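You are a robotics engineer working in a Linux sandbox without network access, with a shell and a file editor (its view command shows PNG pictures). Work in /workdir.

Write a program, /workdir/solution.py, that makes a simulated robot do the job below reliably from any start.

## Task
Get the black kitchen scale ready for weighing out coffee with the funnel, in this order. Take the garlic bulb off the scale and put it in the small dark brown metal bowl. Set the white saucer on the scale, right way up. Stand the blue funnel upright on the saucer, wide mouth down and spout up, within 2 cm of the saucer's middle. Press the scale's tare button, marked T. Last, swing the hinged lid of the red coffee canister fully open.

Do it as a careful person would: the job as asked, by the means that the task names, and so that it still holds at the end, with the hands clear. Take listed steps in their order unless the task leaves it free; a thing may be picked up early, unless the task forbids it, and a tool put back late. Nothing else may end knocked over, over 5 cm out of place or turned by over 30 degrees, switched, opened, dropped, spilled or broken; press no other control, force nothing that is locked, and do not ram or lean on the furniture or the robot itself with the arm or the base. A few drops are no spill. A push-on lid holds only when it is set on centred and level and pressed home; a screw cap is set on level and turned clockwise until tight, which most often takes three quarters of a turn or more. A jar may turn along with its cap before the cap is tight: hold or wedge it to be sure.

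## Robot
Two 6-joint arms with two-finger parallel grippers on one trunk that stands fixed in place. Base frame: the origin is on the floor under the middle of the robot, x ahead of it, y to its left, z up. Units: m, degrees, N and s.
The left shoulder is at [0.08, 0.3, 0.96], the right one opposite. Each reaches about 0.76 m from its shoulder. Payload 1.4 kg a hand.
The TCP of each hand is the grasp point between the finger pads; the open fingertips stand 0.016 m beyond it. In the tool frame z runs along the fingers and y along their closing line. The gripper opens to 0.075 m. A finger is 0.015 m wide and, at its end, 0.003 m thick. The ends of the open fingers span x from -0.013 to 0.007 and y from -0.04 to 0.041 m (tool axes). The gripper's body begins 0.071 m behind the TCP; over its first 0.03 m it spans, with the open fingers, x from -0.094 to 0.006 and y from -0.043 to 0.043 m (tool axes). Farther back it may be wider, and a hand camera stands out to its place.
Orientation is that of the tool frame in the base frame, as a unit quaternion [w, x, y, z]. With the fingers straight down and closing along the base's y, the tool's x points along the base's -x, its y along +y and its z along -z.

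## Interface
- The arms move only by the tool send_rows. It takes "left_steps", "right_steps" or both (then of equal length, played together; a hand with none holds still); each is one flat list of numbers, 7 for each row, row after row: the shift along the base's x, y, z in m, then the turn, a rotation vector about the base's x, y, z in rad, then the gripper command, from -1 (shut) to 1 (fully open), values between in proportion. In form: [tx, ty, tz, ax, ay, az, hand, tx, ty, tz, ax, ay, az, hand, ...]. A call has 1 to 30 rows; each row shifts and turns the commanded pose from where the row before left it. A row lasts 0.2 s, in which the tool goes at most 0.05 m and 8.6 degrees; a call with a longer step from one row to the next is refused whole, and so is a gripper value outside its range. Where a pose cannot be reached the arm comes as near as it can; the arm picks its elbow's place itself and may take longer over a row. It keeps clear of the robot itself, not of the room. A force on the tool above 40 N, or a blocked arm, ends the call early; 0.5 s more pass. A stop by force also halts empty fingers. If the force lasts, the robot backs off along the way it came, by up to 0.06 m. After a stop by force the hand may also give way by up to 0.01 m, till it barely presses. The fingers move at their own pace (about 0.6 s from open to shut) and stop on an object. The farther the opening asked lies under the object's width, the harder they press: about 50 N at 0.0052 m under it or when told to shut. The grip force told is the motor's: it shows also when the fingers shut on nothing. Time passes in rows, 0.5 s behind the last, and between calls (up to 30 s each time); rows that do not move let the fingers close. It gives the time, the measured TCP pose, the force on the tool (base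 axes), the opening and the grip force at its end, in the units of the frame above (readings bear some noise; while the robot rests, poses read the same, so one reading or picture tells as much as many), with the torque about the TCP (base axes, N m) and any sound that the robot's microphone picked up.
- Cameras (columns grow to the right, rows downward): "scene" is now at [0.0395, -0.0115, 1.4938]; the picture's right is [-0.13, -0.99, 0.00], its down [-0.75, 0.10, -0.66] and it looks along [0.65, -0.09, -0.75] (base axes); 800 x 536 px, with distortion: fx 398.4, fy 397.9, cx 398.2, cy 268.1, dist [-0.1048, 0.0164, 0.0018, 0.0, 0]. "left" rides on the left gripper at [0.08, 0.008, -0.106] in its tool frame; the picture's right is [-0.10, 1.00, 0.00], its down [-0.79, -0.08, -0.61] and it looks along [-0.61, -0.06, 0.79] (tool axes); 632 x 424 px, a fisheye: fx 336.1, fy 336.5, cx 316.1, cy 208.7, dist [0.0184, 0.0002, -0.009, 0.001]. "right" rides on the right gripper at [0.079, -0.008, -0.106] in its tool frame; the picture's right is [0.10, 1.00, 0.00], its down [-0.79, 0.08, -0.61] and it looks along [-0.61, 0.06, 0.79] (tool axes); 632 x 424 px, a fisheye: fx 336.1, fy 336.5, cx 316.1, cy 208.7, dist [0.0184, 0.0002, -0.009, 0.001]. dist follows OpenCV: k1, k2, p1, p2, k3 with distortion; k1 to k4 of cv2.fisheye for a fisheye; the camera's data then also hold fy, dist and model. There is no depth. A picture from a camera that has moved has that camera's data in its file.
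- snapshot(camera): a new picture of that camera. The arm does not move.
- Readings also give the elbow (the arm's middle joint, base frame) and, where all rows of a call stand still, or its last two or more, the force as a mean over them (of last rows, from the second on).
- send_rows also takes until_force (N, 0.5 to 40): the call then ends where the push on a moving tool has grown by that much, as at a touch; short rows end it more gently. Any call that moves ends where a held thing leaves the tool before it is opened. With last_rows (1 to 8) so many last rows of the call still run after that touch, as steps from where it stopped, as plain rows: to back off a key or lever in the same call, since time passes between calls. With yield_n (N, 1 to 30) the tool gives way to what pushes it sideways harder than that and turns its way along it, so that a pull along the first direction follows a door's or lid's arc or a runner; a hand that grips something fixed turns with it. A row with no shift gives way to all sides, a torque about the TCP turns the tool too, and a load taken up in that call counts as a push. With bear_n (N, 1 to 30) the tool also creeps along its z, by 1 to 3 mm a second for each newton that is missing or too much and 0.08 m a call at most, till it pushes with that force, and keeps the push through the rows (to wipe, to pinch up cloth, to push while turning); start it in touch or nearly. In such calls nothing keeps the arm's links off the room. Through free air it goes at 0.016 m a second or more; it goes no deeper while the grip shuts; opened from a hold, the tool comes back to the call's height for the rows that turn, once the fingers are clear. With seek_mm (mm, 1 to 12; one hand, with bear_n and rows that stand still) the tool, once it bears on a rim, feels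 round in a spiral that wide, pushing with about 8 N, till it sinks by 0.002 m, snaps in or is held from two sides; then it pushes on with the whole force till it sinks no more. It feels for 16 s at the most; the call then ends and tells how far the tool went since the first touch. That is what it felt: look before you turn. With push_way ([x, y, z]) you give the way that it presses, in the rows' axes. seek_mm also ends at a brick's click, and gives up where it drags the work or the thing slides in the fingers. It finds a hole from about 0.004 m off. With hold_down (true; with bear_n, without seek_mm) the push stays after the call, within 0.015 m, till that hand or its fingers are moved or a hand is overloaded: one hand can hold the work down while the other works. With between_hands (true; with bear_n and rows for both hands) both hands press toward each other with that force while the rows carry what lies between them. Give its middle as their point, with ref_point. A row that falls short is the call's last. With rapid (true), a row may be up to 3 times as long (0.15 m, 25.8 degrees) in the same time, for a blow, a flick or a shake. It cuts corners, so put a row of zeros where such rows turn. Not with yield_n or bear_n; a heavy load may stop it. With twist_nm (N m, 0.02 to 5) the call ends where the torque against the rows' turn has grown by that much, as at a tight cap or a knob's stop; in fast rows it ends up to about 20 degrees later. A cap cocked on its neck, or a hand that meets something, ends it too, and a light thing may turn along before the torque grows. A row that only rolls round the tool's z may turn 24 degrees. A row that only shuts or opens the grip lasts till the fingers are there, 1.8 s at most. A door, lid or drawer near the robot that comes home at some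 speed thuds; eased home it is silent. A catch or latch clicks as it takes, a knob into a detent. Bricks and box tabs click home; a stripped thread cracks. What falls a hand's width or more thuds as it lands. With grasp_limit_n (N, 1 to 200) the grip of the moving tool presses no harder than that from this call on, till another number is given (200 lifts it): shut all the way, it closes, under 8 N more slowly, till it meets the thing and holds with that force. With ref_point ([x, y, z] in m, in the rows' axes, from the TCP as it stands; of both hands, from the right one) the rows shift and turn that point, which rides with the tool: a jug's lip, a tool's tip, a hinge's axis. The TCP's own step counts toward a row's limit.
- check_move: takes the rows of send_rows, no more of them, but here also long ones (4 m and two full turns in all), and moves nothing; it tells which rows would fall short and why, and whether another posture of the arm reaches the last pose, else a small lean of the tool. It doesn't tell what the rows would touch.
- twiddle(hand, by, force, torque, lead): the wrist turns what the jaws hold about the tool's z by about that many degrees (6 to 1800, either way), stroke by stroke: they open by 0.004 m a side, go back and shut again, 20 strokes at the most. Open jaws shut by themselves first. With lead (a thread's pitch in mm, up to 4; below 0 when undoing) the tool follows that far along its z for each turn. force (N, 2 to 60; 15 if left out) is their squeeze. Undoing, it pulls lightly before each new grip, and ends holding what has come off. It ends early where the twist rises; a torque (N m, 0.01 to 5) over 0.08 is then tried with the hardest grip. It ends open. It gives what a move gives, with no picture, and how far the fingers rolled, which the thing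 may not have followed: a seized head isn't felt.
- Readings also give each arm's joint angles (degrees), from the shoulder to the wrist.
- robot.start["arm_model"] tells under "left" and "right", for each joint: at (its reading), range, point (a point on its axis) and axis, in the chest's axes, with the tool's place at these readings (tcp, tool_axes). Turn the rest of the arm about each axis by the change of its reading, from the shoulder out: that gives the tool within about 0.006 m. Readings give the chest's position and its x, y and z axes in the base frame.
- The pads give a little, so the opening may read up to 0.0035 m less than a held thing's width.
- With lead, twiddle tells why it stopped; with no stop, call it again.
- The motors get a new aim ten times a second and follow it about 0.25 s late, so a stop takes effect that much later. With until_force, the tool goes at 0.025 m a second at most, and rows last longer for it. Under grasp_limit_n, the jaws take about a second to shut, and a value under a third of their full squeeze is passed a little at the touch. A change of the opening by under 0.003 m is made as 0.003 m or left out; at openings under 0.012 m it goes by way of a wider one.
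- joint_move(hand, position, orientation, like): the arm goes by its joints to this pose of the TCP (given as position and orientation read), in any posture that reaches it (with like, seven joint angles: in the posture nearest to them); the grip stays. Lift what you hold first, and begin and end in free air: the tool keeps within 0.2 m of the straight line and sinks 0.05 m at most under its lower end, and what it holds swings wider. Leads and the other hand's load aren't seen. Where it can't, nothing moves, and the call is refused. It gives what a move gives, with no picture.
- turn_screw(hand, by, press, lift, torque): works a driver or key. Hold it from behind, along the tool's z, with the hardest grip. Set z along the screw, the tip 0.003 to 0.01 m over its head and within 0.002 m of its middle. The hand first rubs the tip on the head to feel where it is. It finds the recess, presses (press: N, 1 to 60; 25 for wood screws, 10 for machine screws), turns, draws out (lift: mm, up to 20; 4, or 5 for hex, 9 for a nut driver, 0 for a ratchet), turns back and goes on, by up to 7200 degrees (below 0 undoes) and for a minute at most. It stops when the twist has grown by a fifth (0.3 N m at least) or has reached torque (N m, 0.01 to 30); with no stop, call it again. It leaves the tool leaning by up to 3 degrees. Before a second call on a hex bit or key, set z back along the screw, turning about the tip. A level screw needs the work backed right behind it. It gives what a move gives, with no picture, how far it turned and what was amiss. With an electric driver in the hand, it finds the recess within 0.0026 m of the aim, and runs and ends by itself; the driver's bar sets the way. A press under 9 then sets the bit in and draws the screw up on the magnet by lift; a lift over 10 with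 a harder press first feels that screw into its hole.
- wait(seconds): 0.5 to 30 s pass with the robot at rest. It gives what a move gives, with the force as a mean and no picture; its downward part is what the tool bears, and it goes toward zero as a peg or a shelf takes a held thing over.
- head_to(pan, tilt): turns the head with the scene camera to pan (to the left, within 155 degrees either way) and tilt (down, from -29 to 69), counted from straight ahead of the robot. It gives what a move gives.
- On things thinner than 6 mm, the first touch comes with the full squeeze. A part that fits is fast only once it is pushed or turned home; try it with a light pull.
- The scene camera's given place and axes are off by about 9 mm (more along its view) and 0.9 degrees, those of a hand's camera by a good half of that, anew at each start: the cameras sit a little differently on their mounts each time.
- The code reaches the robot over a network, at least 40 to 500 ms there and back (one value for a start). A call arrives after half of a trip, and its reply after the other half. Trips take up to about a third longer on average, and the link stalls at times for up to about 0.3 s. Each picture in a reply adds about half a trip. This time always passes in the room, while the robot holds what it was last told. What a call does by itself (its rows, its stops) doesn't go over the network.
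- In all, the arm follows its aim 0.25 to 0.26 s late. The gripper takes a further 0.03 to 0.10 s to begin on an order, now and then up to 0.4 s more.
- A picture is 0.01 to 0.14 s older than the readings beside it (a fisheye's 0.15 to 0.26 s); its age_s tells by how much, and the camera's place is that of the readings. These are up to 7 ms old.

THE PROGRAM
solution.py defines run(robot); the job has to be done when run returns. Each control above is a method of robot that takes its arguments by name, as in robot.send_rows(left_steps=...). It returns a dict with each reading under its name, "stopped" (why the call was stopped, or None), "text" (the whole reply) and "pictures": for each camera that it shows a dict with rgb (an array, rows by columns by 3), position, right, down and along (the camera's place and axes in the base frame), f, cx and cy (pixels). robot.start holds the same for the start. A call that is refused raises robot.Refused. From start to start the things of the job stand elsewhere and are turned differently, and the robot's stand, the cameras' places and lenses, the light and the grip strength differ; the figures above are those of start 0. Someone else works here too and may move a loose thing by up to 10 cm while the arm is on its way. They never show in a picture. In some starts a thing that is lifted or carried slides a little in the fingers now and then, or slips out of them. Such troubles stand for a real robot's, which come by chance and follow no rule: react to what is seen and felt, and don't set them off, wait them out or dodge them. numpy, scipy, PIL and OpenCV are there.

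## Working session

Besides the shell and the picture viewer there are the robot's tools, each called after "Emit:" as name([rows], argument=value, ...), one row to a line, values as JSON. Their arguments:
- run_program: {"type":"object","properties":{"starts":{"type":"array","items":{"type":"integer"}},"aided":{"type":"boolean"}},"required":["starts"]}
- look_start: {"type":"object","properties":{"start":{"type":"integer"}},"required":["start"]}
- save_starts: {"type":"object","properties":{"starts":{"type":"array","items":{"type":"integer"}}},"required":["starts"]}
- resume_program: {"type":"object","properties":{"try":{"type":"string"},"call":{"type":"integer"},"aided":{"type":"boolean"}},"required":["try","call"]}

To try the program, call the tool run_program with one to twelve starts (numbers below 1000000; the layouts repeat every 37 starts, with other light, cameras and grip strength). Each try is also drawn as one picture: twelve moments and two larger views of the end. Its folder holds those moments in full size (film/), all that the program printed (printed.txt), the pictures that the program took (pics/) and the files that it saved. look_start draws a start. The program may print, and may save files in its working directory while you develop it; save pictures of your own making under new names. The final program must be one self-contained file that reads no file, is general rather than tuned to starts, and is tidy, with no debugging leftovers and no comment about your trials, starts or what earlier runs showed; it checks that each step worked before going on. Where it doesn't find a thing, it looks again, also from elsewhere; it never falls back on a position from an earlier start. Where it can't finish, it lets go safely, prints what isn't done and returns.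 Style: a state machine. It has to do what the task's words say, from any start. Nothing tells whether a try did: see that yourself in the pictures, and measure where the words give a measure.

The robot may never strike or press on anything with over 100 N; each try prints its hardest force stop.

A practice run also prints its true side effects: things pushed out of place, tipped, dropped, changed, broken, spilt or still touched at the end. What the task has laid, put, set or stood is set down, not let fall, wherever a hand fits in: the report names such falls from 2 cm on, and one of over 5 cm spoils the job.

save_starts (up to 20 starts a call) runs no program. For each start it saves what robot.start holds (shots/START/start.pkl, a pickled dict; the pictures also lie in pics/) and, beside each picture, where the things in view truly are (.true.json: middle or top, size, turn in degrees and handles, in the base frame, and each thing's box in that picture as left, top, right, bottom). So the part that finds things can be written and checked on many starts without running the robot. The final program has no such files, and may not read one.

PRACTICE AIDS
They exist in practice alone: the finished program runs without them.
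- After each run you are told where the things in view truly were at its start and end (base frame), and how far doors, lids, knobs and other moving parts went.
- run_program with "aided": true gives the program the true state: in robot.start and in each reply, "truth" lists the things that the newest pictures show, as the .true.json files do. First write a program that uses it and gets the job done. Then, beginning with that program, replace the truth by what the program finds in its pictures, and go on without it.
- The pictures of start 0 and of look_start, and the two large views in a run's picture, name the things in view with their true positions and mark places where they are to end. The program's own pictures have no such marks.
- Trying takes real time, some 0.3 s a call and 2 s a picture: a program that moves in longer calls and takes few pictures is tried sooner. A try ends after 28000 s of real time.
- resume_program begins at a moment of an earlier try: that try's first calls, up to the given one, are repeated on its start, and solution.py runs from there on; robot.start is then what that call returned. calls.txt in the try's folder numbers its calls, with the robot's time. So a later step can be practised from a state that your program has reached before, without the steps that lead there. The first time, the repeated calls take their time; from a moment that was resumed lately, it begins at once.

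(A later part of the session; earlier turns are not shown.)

```bash
cd /workdir && cat src/p1_geometry.py src/p2_camera.py
```

```text
"""Get a kitchen scale ready for weighing out coffee with a funnel.

Every picture is compared with shape models of the things and of the fingers. One Kalman
filter turns the edges found into the things' poses and into the errors of the arms and
cameras. The arms are steered by these corrected poses, and a state machine takes the steps
in order, checks each in a new picture and repeats what did not hold.
"""
import collections
import functools
import itertools

import cv2
import numpy as np
from scipy.ndimage import map_coordinates
from scipy.spatial import ConvexHull
from scipy.spatial.transform import Rotation

SIDES = ("left", "right")
UP = np.array([0.0, 0.0, 1.0])
DEG = np.pi / 180

# Measures in metres. A thing's own origin is the middle of its foot.
COUNTER = 0.90
WORK_AREA = ((0.25, 0.90), (-0.50, 0.50))
SCALE_SIZE = (0.2205, 0.17, 0.018)
PAN = np.array([0.018, 0.0, 0.018])
DISPLAY = np.array([-0.085, -0.001, 0.018])
DISPLAY_SIZE = (0.025, 0.061)
TARE = np.array([-0.086, -0.055, 0.021])
HINGE = np.array([0.042, 0.0, 0.087])
LID_OPEN = 105 * DEG
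FULL_OPENING = 0.075
FINGERTIP = np.array([0.002, 0.0, 0.016])


# ---------------------------------------------------------------- geometry

def unit(v):
    return v / (np.linalg.norm(v, axis=-1, keepdims=True) + 1e-12)


def turn(vector):
    return cv2.Rodrigues(np.asarray(vector, float))[0]


def turn_vector(matrix):
    return Rotation.from_matrix(matrix).as_rotvec()


def attitude(heading, tilt, roll=0.0):
    """Tool axes for fingers that lean by `tilt` from straight down toward `heading`."""
    down = np.diag([-1.0, 1.0, -1.0])
    return turn(heading * UP) @ turn([0, -tilt, 0]) @ down @ turn(roll * UP)


class Pose:
    """A rigid placement. J, if given, is its shift and turn per unit of the filter's state."""

    def __init__(self, p=(0, 0, 0), R=np.eye(3), J=None):
        self.p, self.R, self.J = np.array(p, float), R, J

    def __call__(self, points):
        return np.asarray(points) @ self.R.T + self.p

    def local(self, points):
        return (np.asarray(points) - self.p) @ self.R

    def __matmul__(self, other):
        p, J = self(other.p), None
        if self.J is not None:
            J = self.J.copy()
            J[:3] += np.cross(J[3:].T, p - self.p).T
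        return Pose(p, self.R @ other.R, J)

    def inverse(self):
        return Pose(-self.p @ self.R, self.R.T)

    def shifted(self, shift):
        return Pose(self.p + shift, self.R)

    def step_to(self, other):
        return np.r_[other.p - self.p, turn_vector(other.R @ self.R.T)]

    def stepped(self, step):
        return Pose(self.p + step[:3], turn(step[3:]) @ self.R)

    def lean(self):
        return np.arccos(np.clip(self.R[2, 2], -1, 1))


def circle(radius, z, x=0.0, n=48):
    a = np.arange(n) * 2 * np.pi / n
    return np.c_[x + radius * np.cos(a), radius * np.sin(a), np.full(n, z)]


def lathe(*profile, x=0.0):
    return np.vstack([circle(radius, z, x) for radius, z in profile])


def box(xs, ys, zs):
    return np.array(list(itertools.product(xs, ys, zs)), float)


def slab(length, width, corner, zs):
    ring = circle(corner, 0.0, n=24) @ turn(7.5 * DEG * UP).T
    ring[:, :2] += np.sign(ring[:, :2]) * [length / 2 - corner, width / 2 - corner]
    return np.vstack([ring + z * UP for z in zs])


# ---------------------------------------------------------------- shape models

class Solid:
    """A convex part. With a cue, its silhouette is looked for; it always hides and obstructs."""

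    def __init__(self, points, cue=None, rough=0.0003, edge_where=None):
        self.points, self.cue, self.rough, self.edge_where = points, cue, rough, edge_where
        self.hull = ConvexHull(points)
        self.planes = np.unique(self.hull.equations.round(6), axis=0)
        self.middle = points.mean(0)
        self.radius = np.linalg.norm(points - self.middle, axis=1).max()

    def skin(self):
        """Points all over the surface, about a centimetre apart, corners included."""
        corners = self.points[self.hull.simplices]
        edges = [corners + share * (np.roll(corners, 1, 1) - corners)
                 for share in np.linspace(0.1, 0.9, 9)]
        points = np.vstack([self.points, np.reshape(edges, (-1, 3))])
        cells = np.rint(points / [0.01, 0.01, 0.008])
        return points[np.unique(cells, axis=0, return_index=True)[1]]

    def outline(self, eye, step):
        """Silhouette points from `eye`, about `step` radians apart, with tangent and outward."""
        ahead = unit(self.middle - eye)
        side = unit(np.cross(ahead, [0.011, 0.023, 1.0]))
        rays = self.points - eye
        depth = np.maximum(rays @ ahead, 1e-3)
        flat = np.c_[rays @ side, rays @ np.cross(ahead, side)] / depth[:, None]
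        loop = cv2.convexHull((1000 * flat).astype(np.float32), returnPoints=False).ravel()
        loop = np.r_[loop, loop[0]]
        run = np.r_[0, np.cumsum(np.linalg.norm(np.diff(flat[loop], axis=0), axis=1))]
        at = np.arange(0, run[-1], max(step, run[-1] / 90))
        i = np.clip(np.searchsorted(run, at, "right") - 1, 0, len(loop) - 2)
        share = (at - run[i]) / np.maximum(run[i + 1] - run[i], 1e-9)
        chord = self.points[loop[i + 1]] - self.points[loop[i]]
        points = self.points[loop[i]] + chord * share[:, None]
        outward = unit(np.cross(chord, points - eye))
        outward *= np.sign(np.sum(outward * (points - self.middle), 1))[:, None]
        keep = slice(None) if self.edge_where is None else self.edge_where(points)
        return points[keep], unit(chord)[keep], outward[keep]

    def gap(self, points):
        """The least distance of the points from the surface, below zero inside."""
        near = points[np.linalg.norm(points - self.middle, axis=1) < self.radius + 0.07]
        return (near @ self.planes[:, :3].T + self.planes[:, 3]).max(1).min(initial=0.07)

    def entry(self, eye, points, grow):
        """Share of the way from `eye` to each point at which the ray enters; inf if it misses."""
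        rate = (points - eye) @ self.planes[:, :3].T
        start = self.planes[:, :3] @ eye + self.planes[:, 3] - grow
        t = -start / np.where(abs(rate) < 1e-12, 1e-12, rate)
        enter = np.where(rate < 0, t, 0.0).max(1)
        leave = np.where(rate >= 0, t, np.inf).min(1)
        return np.where(enter < leave, enter, np.inf)


class Marking:
    """A line or a border on a surface, seen only from the side that it faces."""

    def __init__(self, points, outward, facing, cue, rough=0.0003, grazing=0.2):
        self.points, self.cue, self.rough, self.grazing = points, cue, rough, grazing
        self.outward = np.broadcast_to(outward, points.shape)
        self.facing = np.broadcast_to(facing, points.shape)

    def outline(self, eye, step):
        keep = np.sum(self.facing * unit(eye - self.points), 1) > self.grazing
        return self.points[keep], np.cross(self.facing, self.outward)[keep], self.outward[keep]


def display_border():
    points, outward = [], []
    for axis, sign in itertools.product((0, 1), (-1, 1)):
        out, along = sign * np.eye(3)[axis], np.eye(3)[1 - axis]
        for share in np.linspace(-0.42, 0.42, 10 - 4 * axis):
            points.append(DISPLAY + out * DISPLAY_SIZE[axis] / 2
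                          + along * share * DISPLAY_SIZE[1 - axis])
            outward.append(out)
    return Marking(np.array(points), np.array(outward), UP, "bright")


def saucer_rings():
    """The saucer's edge and the blue line inside it."""
    radial, slope = circle(1.0, 0.0, n=72), 20 * DEG
    return [Marking(circle(0.0701, 0.021, n=72), radial, UP, "pale", rough=0.001, grazing=0.08),
            Marking(circle(0.0642, 0.0212, n=72), radial * np.cos(slope) + UP * np.sin(slope),
                    UP * np.cos(slope) - radial * np.sin(slope), "line", grazing=0.3)]


def label_ends():
    points, outward, facing = [], [], []
    for sign, z in itertools.product((-1, 1), np.linspace(0.042, 0.06, 6)):
        radial = turn(sign * 43 * DEG * UP) @ [-1.0, 0.0, 0.0]
        points.append(0.0402 * radial + z * UP)
        outward.append(sign * np.cross(UP, radial))
        facing.append(radial)
    return Marking(np.array(points), np.array(outward), np.array(facing), "bright")


def finger(sign):
    """One finger, from the middle of its pad, in the tool's axes."""
    def part(corners, **more):
        return Solid(np.array(corners) * [1, sign, 1], **more)

    tip = [(x, y, 0.016) for x in (0.0067, -0.0046) for y in (0, 0.0029)]
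    pad = [(0.0043, 0, 0), (0.0043, 0.0073, 0), (-0.0183, 0, 0)]
    waist = [(0.0085, 0, -0.03), (0.0085, 0.0126, -0.03), (-0.0468, 0.0022, -0.03)]
    root = [(x, y, z) for x in (0.009, -0.094) for y in (0.002, 0.023) for z in (-0.062, -0.07)]
    return [part(tip + pad, cue="dark", edge_where=lambda p: p[:, 2] > 0.0005),
            part(pad + waist, cue="dark", edge_where=lambda p: abs(p[:, 2] + 0.013) < 0.0125),
            part(waist + root + [(-0.05, 0.016, -0.035)])]


SHAPES = {
    "scale": [Solid(slab(*SCALE_SIZE[:2], 0.022, (0.0135, 0.018)), "dark",
                    edge_where=lambda p: p[:, 2] > 0.0178),
              Solid(slab(0.20, 0.15, 0.02, (0.0, 0.0135))), display_border()],
    "canister": [Solid(lathe((0.0395, 0.0015), (0.0395, 0.085)), "red"), label_ends()],
    "lid": [Solid(lathe((0.0412, -0.002), (0.0412, 0.0068), x=-HINGE[0]), "red"),
            Solid(box((-0.098, -0.08), (-0.012, 0.012), (-0.001, 0.003)))],
    "funnel": [Solid(lathe((0.0555, 0.0), (0.0555, 0.0072), (0.0083, 0.0725)), "blue"),
               Solid(lathe((0.0083, 0.0725), (0.0057, 0.125)), "blue")],
    "saucer": [Solid(lathe((0.038, 0.0), (0.07, 0.019))), *saucer_rings()],
    "bowl": [Solid(lathe((0.0256, 0.0), (0.0419, 0.027), (0.0489, 0.06)), "dark", rough=0.0012,
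                   edge_where=lambda p: p[:, 2] > 0.012)],
    "garlic": [Solid(lathe((0.017, 0.0), (0.022, 0.008), (0.018, 0.025), (0.008, 0.033)),
                     "cream", rough=0.003)],
}
COLOURS = {
    "scale": lambda red, green, blue: abs(red - blue) < 25,
    "funnel": lambda red, green, blue: blue > red + 20,
    "bowl": lambda red, green, blue: red < 85 and blue < 0.88 * red,
    "garlic": lambda red, green, blue: red > 80 and 0.75 * red < blue < 0.96 * red,
}
FINGERS = {1: finger(1), -1: finger(-1)}
PALM = [Solid(box((-0.094, 0.006), (-0.043, 0.043), (-0.085, -0.071))),
        Solid(lathe((0.033, -0.19), (0.033, -0.085), x=-0.044))]
CAMERA_CASE = [Solid(box((-0.013, 0.013), (-0.013, 0.013), (-0.027, 0.0)))]
CAMERA_STALK = [Solid(box((-0.01, 0.08), (-0.014, 0.014), (-0.132, -0.112)))]


# ---------------------------------------------------------------- pictures

def camera_pose(data):
    u, _, v = np.linalg.svd(np.array([data["right"], data["down"], data["along"]], float).T)
    return Pose(data["position"], u @ v)


class Picture:
    """One picture with its lens and with the camera's pose as the robot tells it."""

    def __init__(self, camera, data):
        self.camera, self.told = camera, camera_pose(data)
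        self.focal = np.array([data["f"], data.get("fy", data["f"])], float)
        self.centre = np.array([data["cx"], data["cy"]], float)
        self.dist = np.array(data.get("dist", np.zeros(5)), float)
        self.fisheye = data.get("model") == "fisheye"
        self.rgb = self.balanced(np.asarray(data["rgb"], np.float32)[..., :3])
        self.size = np.array(self.rgb.shape[1::-1])
        red, green, blue = cv2.split(cv2.GaussianBlur(self.rgb, (0, 0), 0.7))
        self.cues = {"red": red - np.maximum(green, blue) - abs(green - blue),
                     "blue": blue - 1.35 * red, "bright": green, "dark": -red,
                     "line": 2 * red - blue, "pale": blue + np.clip(blue - red, -10, 100),
                     "cream": 0.6 * green + 2 * np.clip(red - blue, -15, 20)}

    @staticmethod
    def balanced(rgb):
        """Take the colour cast out: most of a kitchen is grey."""
        sample = rgb[::4, ::4].reshape(-1, 3)
        high, low = sample.max(1), sample.min(1)
        grey = sample[(low > 50) & (high < 245) & (high < 1.35 * low)]
        if len(grey) < 200:
            return rgb
        return rgb / np.median(grey / grey.mean(1, keepdims=True), axis=0).astype(np.float32)

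    def pixels(self, local):
        """Where points, given in the camera's axes, show."""
        k = self.dist
        if self.fisheye:
            off = np.hypot(local[..., 0], local[..., 1]) + 1e-12
            angle = np.arctan2(off, local[..., 2])
            bent = angle * np.polyval([*k[3::-1], 1], np.minimum(angle, 1.4) ** 2)
            flat = local[..., :2] * (bent / off)[..., None]
        else:
            x, y = np.moveaxis(local[..., :2] / np.maximum(local[..., 2:], 1e-3), -1, 0)
            r2 = np.minimum(x * x + y * y, 2.5)
            gain = np.polyval([k[4], k[1], k[0], 1], r2)
            flat = np.stack([x * gain + 2 * k[2] * x * y + k[3] * (r2 + 2 * x * x),
                             y * gain + 2 * k[3] * x * y + k[2] * (r2 + 2 * y * y)], -1)
        return flat * self.focal + self.centre

    def ray(self, pixel):
        """The direction, in the camera's axes, that shows at a pixel."""
        ray = UP.copy()
        for _ in range(40):
            ray[:2] += (pixel - self.pixels(ray)) / self.focal
        return unit(ray)

    def inside(self, pixels, margin=3):
        return np.all((pixels > margin) & (pixels < self.size - 1 - margin), -1)

    def sample(self, cue, pixels):
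        return map_coordinates(self.cues[cue], [pixels[..., 1], pixels[..., 0]],
                               order=1, mode="nearest")

    def find_edges(self, cue, pixels, normals, reach):
        """How far out along each normal the best edge lies, and whether there is one."""
        steps = np.arange(-reach - 2.5, reach + 2.6, 0.5)
        line = pixels[:, None] + normals[:, None] * steps[:, None]
        side = (normals[:, ::-1] * [-1, 1])[:, None]
        profile = sum(self.sample(cue, line + k * side) for k in (-1, 0, 1)) / 3
        if cue == "line":
            flank = np.minimum(profile[:, :-8], profile[:, 8:])
            score = 2 * (0.5 * flank + 0.25 * (profile[:, :-8] + profile[:, 8:]) - profile[:, 4:-4])
        else:
            score = profile[:, 2:-6] - profile[:, 6:-2]
        steps = steps[4:-4]
        best = np.argmax(score * (1 - 0.4 * (steps / (reach + 0.5)) ** 2), 1)
        found = (best > 0) & (best < len(steps) - 1)
        best = np.clip(best, 1, len(steps) - 2)
        before, peak, after = (score[np.arange(len(best)), best + k] for k in (-1, 0, 1))
        fine = 0.5 * (before - after) / np.minimum(before - 2 * peak + after, -1e-6)
        return steps[best] + 0.5 * np.clip(fine, -1, 1), found & (peak > 13)

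    def has_colour(self, name, pixels):
        """Whether these pixels, on the whole, have the colour of the named thing."""
        if name not in COLOURS or not len(pixels):
            return True
        x, y = np.clip(np.rint(pixels).astype(int), 0, self.size - 1).T
        return COLOURS[name](*np.median(self.rgb[y, x], axis=0))

    def best_shift(self, traces, reach):
        """The shift in the picture at which outlines fit best, and the share that fits there."""
        grid = np.arange(-reach, reach + 1, 2)
        shifts = np.array(list(itertools.product(grid, grid)))

        def level(cue, pixels):
            at = np.clip(np.rint(pixels).astype(int) + shifts[:, None], 0, self.size - 1)
            return self.cues[cue][at[..., 1], at[..., 0]]

        fits = []
        for trace in traces:
            cue, at, out = trace.part.cue, trace.pixels, trace.normals
            inner, outer = level(cue, at - 3.5 * out), level(cue, at + 3.5 * out)
            if cue == "line":
                line = np.min([level(cue, at + k * out) for k in (-1, 0, 1)], axis=0)
                fits.append(np.clip((inner - line) / 35, 0, 1)
                            * (abs(level(cue, at - 7 * out) - inner) < 12))
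            else:
                fits.append(np.clip((inner - outer) / 55, -0.5, 1))
        fit = np.hstack(fits).mean(1)
        return shifts[np.argmax(fit)], fit.max()


class Trace:
    """The part of one outline that a picture should show."""

    def __init__(self, name, part, pose, picture, camera, blockers):
        self.name, self.part = name, part
        eye = pose.local(camera.p)
        local, tangent, outward = part.outline(eye, 3 / picture.focal[0])
        points = pose(local)
        keep = picture.inside(picture.pixels(camera.local(points)))
        for owner, solid, place in blockers:
            if solid is part or not keep.any():
                continue
            own = owner == name
            entry = solid.entry(place.local(camera.p), place.local(points[keep]),
                                0.0004 if own else 0.002)
            if own and solid.cue == part.cue:
                keep[keep] = np.isinf(entry)
            elif not own:
                keep[keep] = entry > 1 - 0.012 / np.linalg.norm(points[keep] - camera.p, axis=1)
        self.local, points = local[keep], points[keep]
        self.pixels = picture.pixels(camera.local(points))
        slopes = np.stack([picture.pixels(camera.local(points + 1e-5 * axis)) - self.pixels
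                           for axis in np.eye(3)], -1) / 1e-5
        along = np.einsum("nij,nj->ni", slopes, tangent[keep] @ pose.R.T)
        out = np.einsum("nij,nj->ni", slopes, outward[keep] @ pose.R.T)
        self.normals = unit(along[:, ::-1] * [-1, 1])
        self.normals *= np.sign(np.sum(self.normals * out, 1))[:, None]
        push = np.einsum("ni,nij->nj", self.normals, slopes)
        self.sigma = np.hypot(0.4, part.rough * np.linalg.norm(push, axis=1))
        self.rows = sum(sign * np.c_[push, np.cross(points - frame.p, push)] @ frame.J
                        for sign, frame in ((1, pose), (-1, camera)))


def traces_of(name, parts, pose, picture, camera, blockers):
    traces = [Trace(name, part, pose, picture, camera, blockers) for part in parts if part.cue]
    return [trace for trace in traces if len(trace.pixels) > 1 and trace.sigma.mean() < 6]
```

```bash
cd /workdir && cat src/p3_world.py
```

```text
# ---------------------------------------------------------------- arms

class Chain:
    """An arm's joints, from the robot's own model."""

    MOVING = [0, 1, 3, 4, 5, 6]

    def __init__(self, start, side):
        model = start["arm_model"][side]
        chest = Pose(start["chest position"], np.array(start["chest axes"], float).T)
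        self.at = np.array(model["at"])[self.MOVING] * DEG
        self.limits = np.array(model["range"])[self.MOVING] * DEG
        self.points = chest(np.array(model["point"])[self.MOVING])
        self.axes = unit(np.array(model["axis"], float)[self.MOVING] @ chest.R.T)
        self.tool = chest @ Pose(model["tcp"], np.array(model["tool_axes"], float).T)
        knuckle = box(*[(-0.036, 0.036)] * 3)
        self.links = {i: Solid(np.vstack([self.points[i] + knuckle, self.points[i + 1] + knuckle]))
                      for i in (1, 2, 3)}

    def frames(self, angles):
        """How the link behind each joint has moved from the model's posture."""
        frames = [Pose()]
        for point, axis, change in zip(self.points, self.axes, angles - self.at):
            R = turn(axis * change)
            frames.append(frames[-1] @ Pose(point - R @ point, R))
        return frames[1:]

    def forward(self, angles):
        """The tool's pose, the joints' places, and the tool's twist per turn of each joint."""
        frames = self.frames(angles)
        points = np.array([frame(point) for frame, point in zip(frames, self.points)])
        axes = np.array([frame.R @ axis for frame, axis in zip(frames, self.axes)])
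        tool = frames[-1] @ self.tool
        return tool, points, np.vstack([np.cross(axes, tool.p - points).T, axes.T])

    def solve(self, goal, angles):
        """Joint angles for a pose, searched from the given ones, and the distance left."""
        weight = np.array([1, 1, 1, 0.2, 0.2, 0.2])
        low, high = self.limits[:, 0] + 2 * DEG, self.limits[:, 1] - 2 * DEG
        low[2] = STRAIGHTEST_ELBOW
        for _ in range(25):
            tool, _, jacobian = self.forward(angles)
            miss = tool.step_to(goal) * weight
            if np.linalg.norm(miss) < 3e-4:
                break
            jacobian = jacobian * weight[:, None]
            change = jacobian.T @ np.linalg.solve(jacobian @ jacobian.T + 5e-5 * np.eye(6), miss)
            angles = np.clip(angles + change / max(1, abs(change).max() / 0.4), low, high)
        return angles, np.linalg.norm(miss)

    def error_modes(self, angles):
        """The tool's twist per unit of: joint offsets, sag, foot offset, hand offset, play."""
        tool, points, jacobian = self.forward(angles)
        masses = [(1, 1.4, points[1:3].mean(0)), (2, 1.0, points[2:4].mean(0)),
                  (4, 0.8, points[4]), (5, 0.7, (points[5] + tool.p) / 2)]
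        load = [sum(jacobian[3:, j] @ np.cross(at - points[j], -9.8 * mass * UP)
                    for last, mass, at in masses if last >= j) for j in range(6)]
        foot = np.eye(6)
        foot[:3, 3:] = np.cross(np.eye(3), tool.p - points[0]).T
        return np.hstack([jacobian, jacobian * load, foot, np.kron(np.eye(2), tool.R), np.eye(6)])


def spread(shift, degrees):
    return np.r_[np.broadcast_to(shift, 3), np.broadcast_to(degrees, 3) * DEG]


STRAIGHTEST_ELBOW = 24 * DEG
ARM_SPREAD = np.r_[np.full(6, 2.5 * DEG), np.array([0, 0.15, 0.25, 0.6, 0.6, 0.6]) * DEG,
                   spread(0.012, 0.8), spread(0.002, 0.5)]
PLAY_SPREAD = spread(0.0012, 0.25)


# ---------------------------------------------------------------- what is known

class World:
    """The filter: poses of the things, errors of the arms and of the cameras."""

    def __init__(self, start):
        self.chains = {side: Chain(start, side) for side in SIDES}
        sizes = {name: 6 for name in [*SHAPES, "scene camera"]}
        for side in SIDES:
            sizes.update({side: len(ARM_SPREAD), side + " play": 6, side + " camera": 6})
        ends = np.cumsum(list(sizes.values()))
        self.slots = {name: slice(end - n, end) for (name, n), end in zip(sizes.items(), ends)}
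        self.x, self.P = np.zeros(ends[-1]), np.zeros((ends[-1], ends[-1]))
        self.forget("scene camera", spread([0.005, 0.005, 0.012], 0.6))
        for side in SIDES:
            self.forget(side, ARM_SPREAD)
            self.forget(side + " play", PLAY_SPREAD)
            self.forget(side + " camera", spread([0.003, 0.003, 0.007], 0.35))
        self.places = {}
        self.readings = start
        self.pictured_at = {side: self.angles(side) for side in SIDES}
        self.mounts = {side: self.told_tool(side).inverse() @ camera_pose(start["pictures"][side])
                       for side in SIDES}

    def angles(self, side):
        return np.array(self.readings[side + "_joint angles"])[Chain.MOVING] * DEG

    def opening(self, side):
        return self.readings[side + "_grip_width"]

    def told_tool(self, side):
        w, x, y, z = self.readings[side + "_orientation"]
        return Pose(self.readings[side + "_position"], Rotation.from_quat([x, y, z, w]).as_matrix())

    def error_jacobian(self, side, angles):
        J = np.zeros((6, len(self.x)))
        both = np.r_[self.slots[side], self.slots[side + " play"]]
        J[:, both] = self.chains[side].error_modes(angles)
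        return J

    def tool(self, side):
        """Where a tool truly is."""
        J = self.error_jacobian(side, self.angles(side))
        pose = self.told_tool(side).stepped(J @ self.x)
        return Pose(pose.p, pose.R, J)

    def command_for(self, side, goal, angles):
        """The pose to be read when the tool is truly at `goal`, its joints, and the miss."""
        for _ in range(2):
            told = goal.stepped(-self.error_jacobian(side, angles) @ self.x)
            before = angles
            angles, miss = self.chains[side].solve(told, angles)
            if abs(angles - before).max() < 3 * DEG:
                break
        return told, angles, miss

    def forget(self, slot, sigma):
        s = self.slots[slot]
        self.x[s], self.P[s, :], self.P[:, s] = 0, 0, 0
        self.loosen(slot, sigma)

    def loosen(self, slot, sigma):
        s = self.slots[slot]
        self.P[s, s] += np.diag(np.square(sigma))

    def put(self, name, pose, sigma, parent=None):
        """Take a thing to be at a pose: in the room, in a hand or on another thing."""
        self.places[name] = (parent, pose)
        self.forget(name, sigma)

    def drop(self, name):
        self.places.pop(name, None)

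    def corrected(self, parent, rest, slot):
        s = self.slots[slot]
        pose = parent @ rest.stepped(self.x[s])
        pose.J = np.zeros((6, len(self.x))) if pose.J is None else pose.J
        pose.J[:, s] += np.kron(np.eye(2), parent.R)
        return pose

    def pose(self, name):
        parent, rest = self.places[name]
        frame = self.tool(parent) if parent in SIDES else self.pose(parent) if parent else Pose()
        return self.corrected(frame, rest, name)

    def held_by(self, side):
        return next((name for name, (parent, _) in self.places.items() if parent == side), None)

    def camera(self, picture):
        told, side = picture.told, picture.camera
        if side in SIDES:
            told = self.tool(side) @ (self.told_tool(side).inverse() @ told)
        return self.corrected(told, Pose(), side + " camera")

    def hand(self, side, opening):
        """A hand's bodies: (name, parts, pose in the tool's axes)."""
        camera = self.mounts[side] @ Pose().stepped(self.x[self.slots[side + " camera"]])
        fingers = [(f"{side} finger {sign}", parts, Pose([0, sign * opening / 2, 0]))
                   for sign, parts in FINGERS.items()]
        return fingers + [(side, PALM, Pose()), (side + " camera", CAMERA_STALK, Pose()),
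                          (side + " camera", CAMERA_CASE, camera)]

    def bodies(self, picture):
        """All that may show in a picture: (name, parts, pose)."""
        found = [(name, SHAPES[name], self.pose(name)) for name in self.places]
        for side in SIDES:
            tool, chain = self.tool(side), self.chains[side]
            found += [(name, parts, tool @ pose)
                      for name, parts, pose in self.hand(side, self.opening(side))
                      if name != picture.camera + " camera"]
            if side != picture.camera:
                frames = chain.frames(self.angles(side))
                found += [(side, [link], frames[i]) for i, link in chain.links.items()]
        return found

    def traces(self, picture, names):
        camera, bodies = self.camera(picture), self.bodies(picture)
        family = {"lid": "canister"}
        blockers = [(family.get(name, name), part, pose) for name, parts, pose in bodies
                    for part in parts if isinstance(part, Solid)]
        return {name: traces_of(family.get(name, name), parts, pose, picture, camera, blockers)
                for name, parts, pose in bodies if name in names}

    def fit(self, picture, names, shifts):
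        """Refine the state by the edges of the named bodies. Gives, for those in view, the
        share of their edge points that fit and the number of these points."""
        prior, P = self.x.copy(), self.P
        for round_, shrink in enumerate((1, 0.7, 0.45, 0.3, 0.15, 0.05, 0)):
            info, pull, shares = np.zeros_like(P), np.zeros_like(prior), {}
            for name, traces in self.traces(picture, names).items():
                fitting = []
                for trace in traces:
                    doubt = np.sqrt(np.einsum("ni,ij,nj->n", trace.rows, self.P, trace.rows).max())
                    reach = max(min(2.5 * doubt, 16 if shifts else 24) * shrink,
                                2.5, 2.5 * trace.sigma.mean())
                    shift = shifts.get(name, np.zeros(2)) * (round_ == 0)
                    off, found = picture.find_edges(trace.part.cue, trace.pixels + shift,
                                                    trace.normals, reach)
                    inner = trace.pixels + shift + trace.normals * (off[:, None] - 3.5)
                    found &= picture.has_colour(name, inner[found])
                    weight = found / (1 + (off / np.maximum(1.5 * trace.sigma, reach / 4)) ** 2)
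                    weight /= (trace.sigma ** 2 + (reach / 8) ** 2) * max(1, len(off) / 12)
                    off = off + trace.normals @ shift
                    info += trace.rows.T @ (trace.rows * weight[:, None])
                    pull += trace.rows.T @ (weight * (off + trace.rows @ (self.x - prior)))
                    fitting.extend(found & (abs(off) < np.maximum(1.5, 2.2 * trace.sigma)))
                if len(fitting) >= 10:
                    shares[name] = (np.mean(fitting), len(fitting))
            P = np.linalg.solve(np.eye(len(prior)) + self.P @ info, self.P)
            self.x = prior + P @ pull
        self.P = (P + P.T) / 2
        return shares

    def observe(self, picture, names=None):
        """Learn from a picture. Tells for each thing if it is there: True, False or None."""
        names = set(self.places if names is None else names)
        for side in SIDES:
            angles, s = self.angles(side), self.slots[side + " play"]
            kept = np.exp(-abs(angles - self.pictured_at[side]).max() / (25 * DEG))
            self.pictured_at[side] = angles
            self.x[s] *= kept
            self.P[s, :] *= kept
            self.P[:, s] *= kept
            self.loosen(side + " play", PLAY_SPREAD * np.sqrt(1 - kept ** 2))
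            if side == picture.camera and self.opening(side) > 0.06 and not self.held_by(side):
                names |= {f"{side} finger {sign}" for sign in FINGERS}
        shifts = {}
        for name, traces in self.traces(picture, names).items():
            doubt = max((np.einsum("ni,ij,nj->n", t.rows, self.P, t.rows).max() for t in traces),
                        default=0) ** 0.5
            if doubt > 6 and sum(len(t.pixels) for t in traces) >= 20:
                shift, fit = picture.best_shift(traces, int(min(3 * doubt, 60)))
                if fit > 0.45:
                    shifts[name] = shift
        before, verdict = (self.x.copy(), self.P), dict.fromkeys(self.places)
        while names:
            shares = self.fit(picture, names, shifts)
            worst = min(shares, key=shares.get, default=None)
            if worst is not None and shares[worst][0] >= 0.5:
                verdict.update(dict.fromkeys(shares, True))
                break
            self.x, self.P = before[0].copy(), before[1]
            if worst is None:
                break
            names.remove(worst)
            verdict[worst] = False if shares[worst][1] >= 18 else None
        return verdict

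    def guesses(self, picture, name, height):
        """The places in the work area where a thing's outline fits best: (fit, foot)."""
        camera, parts = self.camera(picture), SHAPES[name]
        still, found = np.zeros((6, len(self.x))), []
        for spot in itertools.product(*(np.arange(a, b + 0.01, 0.08) for a, b in WORK_AREA)):
            pose = Pose([*spot, height], J=still)
            own = [(name, part, pose) for part in parts if isinstance(part, Solid)]
            traces = traces_of(name, parts, pose, picture, camera, own)
            middle = camera.local(pose(parts[0].middle))
            if sum(len(t.pixels) for t in traces) < 15 or middle[2] < 0.15:
                continue
            shift, fit = picture.best_shift(traces, int(0.05 * picture.focal[0] / middle[2]))
            ray = camera.R @ picture.ray(picture.pixels(middle) + shift)
            at = camera.p + ray * (height + parts[0].middle[2] - camera.p[2]) / ray[2]
            found.append((fit, np.r_[at[:2], height]))
        found.sort(key=lambda guess: -guess[0])
        return [(fit, at) for i, (fit, at) in enumerate(found) if fit > 0.5
                and all(np.linalg.norm(at - better) > 0.02 for _, better in found[:i])]

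    def search(self, picture, name, height, sigma):
        """Look all over a picture for a thing whose foot is at a height; tell if it was found."""
        for _, at in self.guesses(picture, name, height)[:6]:
            self.put(name, Pose(at), sigma)
            if self.observe(picture, {name})[name]:
                return True
        self.drop(name)
        return False
```

```bash
cd /workdir && cat src/p4_motion.py src/p5_job.py
```

```text
# ---------------------------------------------------------------- moving

class Setback(Exception):
    """Something did not go as planned; the state machine looks again and goes on from there."""


def between(start, goal, shift, angle):
    """Poses from `start` to `goal`, each at most this shift and angle from the one before."""
    step = start.step_to(goal)
    n = int(max(np.linalg.norm(step[:3]) / shift, np.linalg.norm(step[3:]) / angle)) + 1
    return [start.stepped(step * k / n) for k in range(1, n + 1)]


class Arm:
    """Plans and makes one arm's moves. All poses are true poses of the tool."""

    def __init__(self, side, world, call):
        self.side, self.world, self.call = side, world, call
        self.chain = world.chains[side]
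        self.opening = min(world.opening(side), FULL_OPENING)
        self.commanded = world.told_tool(side)

    @property
    def tool(self):
        return self.world.tool(self.side)

    def heading_to(self, point, roll=0.0):
        """The heading at which the wrist is straight when the tool is at this point."""
        x, y = (point - self.chain.points[0])[:2]
        offset = np.linalg.norm(np.cross(self.chain.tool.p - self.chain.points[5],
                                         self.chain.axes[5]))
        return np.arctan2(y, x) - np.arcsin(np.clip(offset * np.sin(roll) / np.hypot(x, y), -1, 1))

    def posture(self, pose, near=None):
        """Joint angles for a pose, well away from the wrist's limits, or None."""
        if near is None:
            x, y = (pose.p - self.chain.points[0])[:2]
            roll = np.arctan2(-pose.R[2, 1], -pose.R[2, 0]) if pose.R[2, 2] > -0.99 else 0.0
            near = np.array([-np.arctan2(y, x), 0.3, 1.9, 0.0, np.pi / 2, roll])
        _, angles, miss = self.world.command_for(self.side, pose, near)
        comfortable = abs(angles[4] - np.pi / 2) < 55 * DEG and angles[2] < 165 * DEG
        return angles if miss < 0.001 and comfortable else None

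    def clearance(self, poses, opening, spare=(), near=None):
        """How far the arm and what it holds keep off the counter and the things at each of the
        poses. None if one of them is out of reach."""
        world, held = self.world, self.world.held_by(self.side)
        bodies = [(parts, pose) for _, parts, pose in world.hand(self.side, opening)]
        if held and held not in spare:
            bodies.append((SHAPES[held], self.tool.inverse() @ world.pose(held)))
        skin = np.vstack([pose(part.skin) for parts, pose in bodies for part in parts
                          if isinstance(part, Solid)])
        obstacles = [(SHAPES[name], world.pose(name)) for name in world.places
                     if name != held and name not in spare]
        gaps = []
        for pose in poses:
            near = self.posture(pose, near)
            if near is None:
                return None
            forearm = self.chain.frames(near)[2](self.chain.links[2].skin)
            points = np.vstack([pose(skin), forearm])
            gaps.append(min([points[:, 2].min() - COUNTER]
                            + [part.gap(place.local(points)) for parts, place in obstacles
                               for part in parts if isinstance(part, Solid)]))
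        return np.array(gaps)

    def route(self, goal, margin=0.015):
        """The shortest of some detours to a pose that keeps clear of everything."""
        start = self.tool
        back = [unit((self.chain.points[0] - pose.p) * [1, 1, 0]) for pose in (start, goal)]
        middle = start.stepped(start.step_to(goal) / 2)
        across = unit(np.cross(goal.p - start.p, UP))
        ways = []
        for up in (0.0, 0.02, 0.04, 0.07, 0.11, 0.16):
            ways += [[middle.shifted(up * UP + aside * across)]
                     for aside in (0.0, 0.03, -0.03, 0.06, -0.06)]
            ways += [[start.shifted(up * UP + away * back[0]),
                      goal.shifted(up * UP + away * back[1])] for away in (0.0, 0.05, 0.1)]

        def cost(way):
            corners = np.array([pose.p for pose in (start, *way, goal)])
            return np.linalg.norm(np.diff(corners, axis=0), axis=1).sum() + corners[:, 2].max()

        best, best_way = -np.inf, None
        for way in sorted(ways, key=cost):
            corners = [start, *way, goal]
            poses = [pose for a, b in zip(corners, corners[1:])
                     for pose in between(a, b, 0.025, 10 * DEG)]
            gaps = self.clearance(poses, self.opening, near=self.world.angles(self.side))
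            if gaps is None:
                continue
            to_end = np.array([min(np.linalg.norm(pose.p - end.p) for end in (start, goal))
                               for pose in poses])
            spare = (gaps - np.minimum(margin, 0.25 * to_end)).min()
            if spare > 0:
                return corners[1:]
            if spare > best:
                best, best_way = spare, corners[1:]
        if best < -0.7 * margin:
            raise Setback(f"the {self.side} arm has no free way")
        return best_way

    def send(self, steps, **options):
        """Play steps of the commanded pose, with the opening last asked for."""
        grip = 2 * self.opening / FULL_OPENING - 1
        for first in range(0, len(steps), 30):
            rows = steps[first:first + 30]
            flat = [float(number) for step in rows for number in (*step, grip)]
            reply = self.call("send_rows", **{self.side + "_steps": flat}, **options)
            if reply["stopped"]:
                self.commanded = self.world.told_tool(self.side)
                raise Setback(f"the {self.side} arm was stopped: {reply['stopped']}")
            for step in rows:
                self.commanded = self.commanded.stepped(step)

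    def glide(self, *goals, pace=0.03, relax=False):
        """Go through poses in straight lines. The command keeps its lead over the soft arm,
        which makes up for friction and load; with `relax` it gives that lead up."""
        at = self.commanded if relax else self.world.told_tool(self.side)
        angles, steps = self.world.angles(self.side), []
        for goal in goals:
            told, angles, _ = self.world.command_for(self.side, goal, angles)
            for pose in between(at, told, pace, 7 * DEG):
                steps.append(at.step_to(pose))
                at = pose
        self.send(steps + [np.zeros(6)])

    def lead(self):
        return self.commanded.p - self.world.told_tool(self.side).p

    def miss(self, goal):
        step = self.tool.step_to(goal)
        return max(np.linalg.norm(step[:3]), 0.06 * np.linalg.norm(step[3:]))

    def settle(self, goal, tolerance=0.002, pace=0.01):
        """Go to a pose and correct what the joints' friction leaves over."""
        for _ in range(4):
            if self.miss(goal) < tolerance or np.linalg.norm(self.lead()) > 0.025:
                break
            self.glide(goal, pace=pace)

    def travel(self, goal, pace=0.03):
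        self.glide(*self.route(goal), pace=pace, relax=not self.world.held_by(self.side))

    def grip(self, opening, force=200):
        self.opening = float(np.clip(opening, 0, FULL_OPENING))
        self.send([np.zeros(6)] * 2, grasp_limit_n=force)

    def park(self):
        foot = self.chain.points[0]
        rest = Pose([foot[0] + 0.17, foot[1], COUNTER + 0.15], attitude(0, 22 * DEG))
        tool = self.tool
        if self.miss(rest) < 0.03:
            return
        if tool.p[2] < COUNTER:
            raised = Pose([*tool.p[:2] - [0.01, 0], COUNTER + 0.09], tool.R)
            self.glide(raised, rest)
        else:
            self.travel(rest)


# ---------------------------------------------------------------- the job

THINGS = ("canister", "funnel", "scale", "saucer", "bowl", "garlic")
HEAD_POSES = ((0, 50), (22, 48), (-22, 48))
SWINGS = np.array([0, 10, -10, 20, -20, 32, -32]) * DEG


def garlic_grasp(R):
    return Pose(0.015 * UP - R @ [0.0, 0.0, 0.007], R)


def funnel_grasp(R):
    return Pose(0.099 * UP - R @ [-0.003, 0.0, 0.002], R)


def saucer_grasp(R):
    ahead = unit(R[:, 2] * [1, 1, 0])
    lower_tip = R @ [0.0, -np.sign(R[2, 1]) * (GRIPS["saucer"].opening / 2 + 0.003), 0.016]
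    return Pose(-0.054 * ahead + 0.0035 * UP - lower_tip, R)


Grip = collections.namedtuple("Grip", "sides grasp tilts rolls opening widths force")
GRIPS = {
    "garlic": Grip(("right", "left"), garlic_grasp, (25, 30, 35, 40, 44, 47, 50, 53, 56, 59), (0,), 0.075, (0.025, 0.06), 14),
    "saucer": Grip(("left", "right"), saucer_grasp, (58, 53, 48), (90, -90), 0.03, (0.001, 0.015), 40),
    "funnel": Grip(("right", "left"), funnel_grasp, (45, 50, 55, 60, 65, 70, 75), (0,), 0.05, (0.006, 0.022), 14),
}


def heading_of(R):
    return np.arctan2(R[1, 2], R[0, 2])


def roll_of(R):
    return np.arctan2(R[2, 1], -R[2, 0])


class Job:
    def __init__(self, robot):
        self.robot, self.world = robot, World(robot.start)
        self.arms = {side: Arm(side, self.world, self.call) for side in SIDES}
        self.at_rest, self.doubted, self.handled = True, {}, set()

    def call(self, control, **arguments):
        try:
            reply = getattr(self.robot, control)(**arguments)
        except self.robot.Refused as refusal:
            raise Setback(f"{control} was refused: {refusal}")
        self.world.readings = {**self.world.readings, **reply}
        self.at_rest = control in ("wait", "snapshot")
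        return reply

    def picture(self, camera):
        if not self.at_rest:
            self.call("wait", seconds=0.5)
        return Picture(camera, self.call("snapshot", camera=camera)["pictures"][camera])

    def look(self, camera):
        return self.world.observe(self.picture(camera))

    def confirm(self, camera, *names):
        """Look again, and give up the move if a thing has gone from its place. Where the same
        place was doubted before and the thing was then found there, it counts as in place."""
        verdict = self.look(camera)
        unseen = [name for name in names if not verdict[name]]
        second = self.look("scene") if unseen else {}
        for name in unseen:
            place = self.world.pose(name).p
            again = np.linalg.norm(place - self.doubted.get(name, np.inf)) < 0.008
            if not second[name] and False in (verdict[name], second[name]) and not again:
                self.doubted[name] = place
                raise Setback(f"the {name} is not where it was")

    def find(self, picture, name):
        world = self.world
        yaw = 4 if name in ("scale", "canister") else 0
        sigma = spread([0.02, 0.02, 0.001], [0.3, 0.3, yaw])
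        if name in self.handled:
            sigma = spread([0.02, 0.02, 0.012], [7, 7, 0])
        if not world.search(picture, name, COUNTER + (PAN[2] if name == "garlic" else 0), sigma):
            return False
        if name == "canister":
            world.put("lid", Pose(HINGE), np.zeros(6), "canister")
        return True

    def survey(self, things=THINGS):
        for arm in self.arms.values():
            arm.park()
        for pan, tilt in HEAD_POSES:
            self.call("head_to", pan=pan, tilt=tilt)
            picture = self.picture("scene")
            verdict = self.world.observe(picture)
            missing = [n for n in things if not verdict.get(n) and not self.find(picture, n)]
            if not missing:
                return
        raise Setback("not found: " + ", ".join(missing))

    def attitudes(self, arm, point, tilts, rolls=(0,)):
        options = itertools.product(enumerate(SWINGS), enumerate(tilts), enumerate(rolls))
        for (_, swing), (_, tilt), (_, roll) in sorted(options, key=lambda o: 1.1 * o[0][0] + o[1][0] + 0.5 * o[2][0]):
            yield attitude(arm.heading_to(point, roll * DEG) + swing, tilt * DEG, roll * DEG)

    def target(self, name):
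        """Where a thing's foot is to go, and the thing that takes it."""
        support, spot = {"garlic": ("bowl", 0.014 * UP), "saucer": ("scale", PAN - 0.001 * UP),
                         "funnel": ("saucer", 0.017 * UP)}[name]
        return self.world.pose(support)(spot), support

    def setting(self, name, held, R, target):
        thing = Pose(R=R) @ held
        part = SHAPES[name][0]
        middle = thing(part.middle) if name == "garlic" else thing.p
        return Pose(target - np.r_[middle[:2], thing(part.points)[:, 2].min()], R)

    def plan_setting(self, arm, name, held, R, opening):
        target, support = self.target(name)
        if name == "garlic":
            options = self.attitudes(arm, target, (22, 27, 32, 37))
        else:
            axis = (R @ held.R)[:, 2]
            levelled = [turn(share * np.cross(axis, UP)) @ R for share in (1, 0.6, 0.3, 0)]
            options = (turn((arm.heading_to(target, roll_of(level)) + swing - heading_of(level)) * UP) @ level
                       for level in levelled for swing in SWINGS)
        for option in options:
            pose = self.setting(name, held, option, target)
            spare = [name, support] if name == "garlic" else [name]
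            gaps = arm.clearance([pose, pose.shifted(self.hover(name))], opening, spare)
            if gaps is not None and gaps.min() > 0.002:
                return option
        return None

    def hover(self, name):
        return (0.065 if name == "garlic" else 0.02) * UP

    def way_in(self, name, R):
        return unit(-R[:, 2] * [1, 1, 0.6 if name == "saucer" else 1])

    def plan_grasp(self, name):
        grip, thing = GRIPS[name], self.world.pose(name)
        for side in grip.sides:
            arm = self.arms[side]
            for R in self.attitudes(arm, thing.p, grip.tilts, grip.rolls):
                grasp = grip.grasp(R)
                pose = thing @ grasp
                gaps = arm.clearance([pose, pose.shifted(0.03 * UP), pose.shifted(0.07 * self.way_in(name, R))], grip.opening, [name])
                if gaps is not None and gaps.min() > 0.002 and self.plan_setting(arm, name, grasp.inverse(), R, 0.015) is not None:
                    return arm, grasp
        raise Setback(f"no arm can take the {name}")

    def pick(self, name):
        world, grip = self.world, GRIPS[name]
        arm, grasp = self.plan_grasp(name)
        if arm.opening > 0.06:
            self.look(arm.side)
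        arm.opening = grip.opening
        back = self.way_in(name, grasp.R)
        arm.travel((world.pose(name) @ grasp).shifted(0.07 * back))
        for distance in (0.025, 0.0):
            self.confirm(arm.side, name)
            arm.settle((world.pose(name) @ grasp).shifted(distance * back))
        self.confirm(arm.side, name)
        arm.settle(world.pose(name) @ grasp)
        held = arm.tool.inverse() @ world.pose(name)
        self.handled.add(name)
        arm.grip(0, grip.force)
        world.put(name, held, spread(0.004, 0 if name == "garlic" else 5), arm.side)
        self.look(arm.side)
        arm.glide(arm.tool.shifted(0.03 * UP), pace=0.01)
        world.loosen(name, spread(0.002, 0 if name == "garlic" else 3))
        self.look(arm.side)
        return arm

    def place(self, arm, name):
        world = self.world
        release = world.opening(arm.side) + 0.012

        def goal(R):
            return self.setting(name, arm.tool.inverse() @ world.pose(name), R, self.target(name)[0])

        R = self.plan_setting(arm, name, arm.tool.inverse() @ world.pose(name), arm.tool.R, release)
        arm.travel(goal(R).shifted(self.hover(name)), pace=0.02)
        world.loosen(name, spread(0.002, 0 if name == "garlic" else 3))
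        self.confirm(arm.side, name, self.target(name)[1])
        arm.settle(goal(R).shifted(0.5 * self.hover(name)))
        self.look(arm.side)
        arm.settle(goal(R), pace=0.006)
        self.look(arm.side)
        rest = Pose(np.r_[world.pose(name).p[:2], self.target(name)[0][2]])
        clear = arm.tool
        arm.grip(release)
        world.put(name, rest, spread([0.005, 0.005, 0.002], [2, 2, 0]))
        if name != "garlic":
            arm.opening = GRIPS[name].opening
            clear = rest @ GRIPS[name].grasp(R)
            arm.glide(clear, pace=0.004, relax=True)
        away = 0.07 * UP if name == "garlic" else 0.06 * self.way_in(name, R)
        arm.glide(clear.shifted(away), pace=0.01, relax=True)
        self.look(arm.side)
        arm.opening = FULL_OPENING
```

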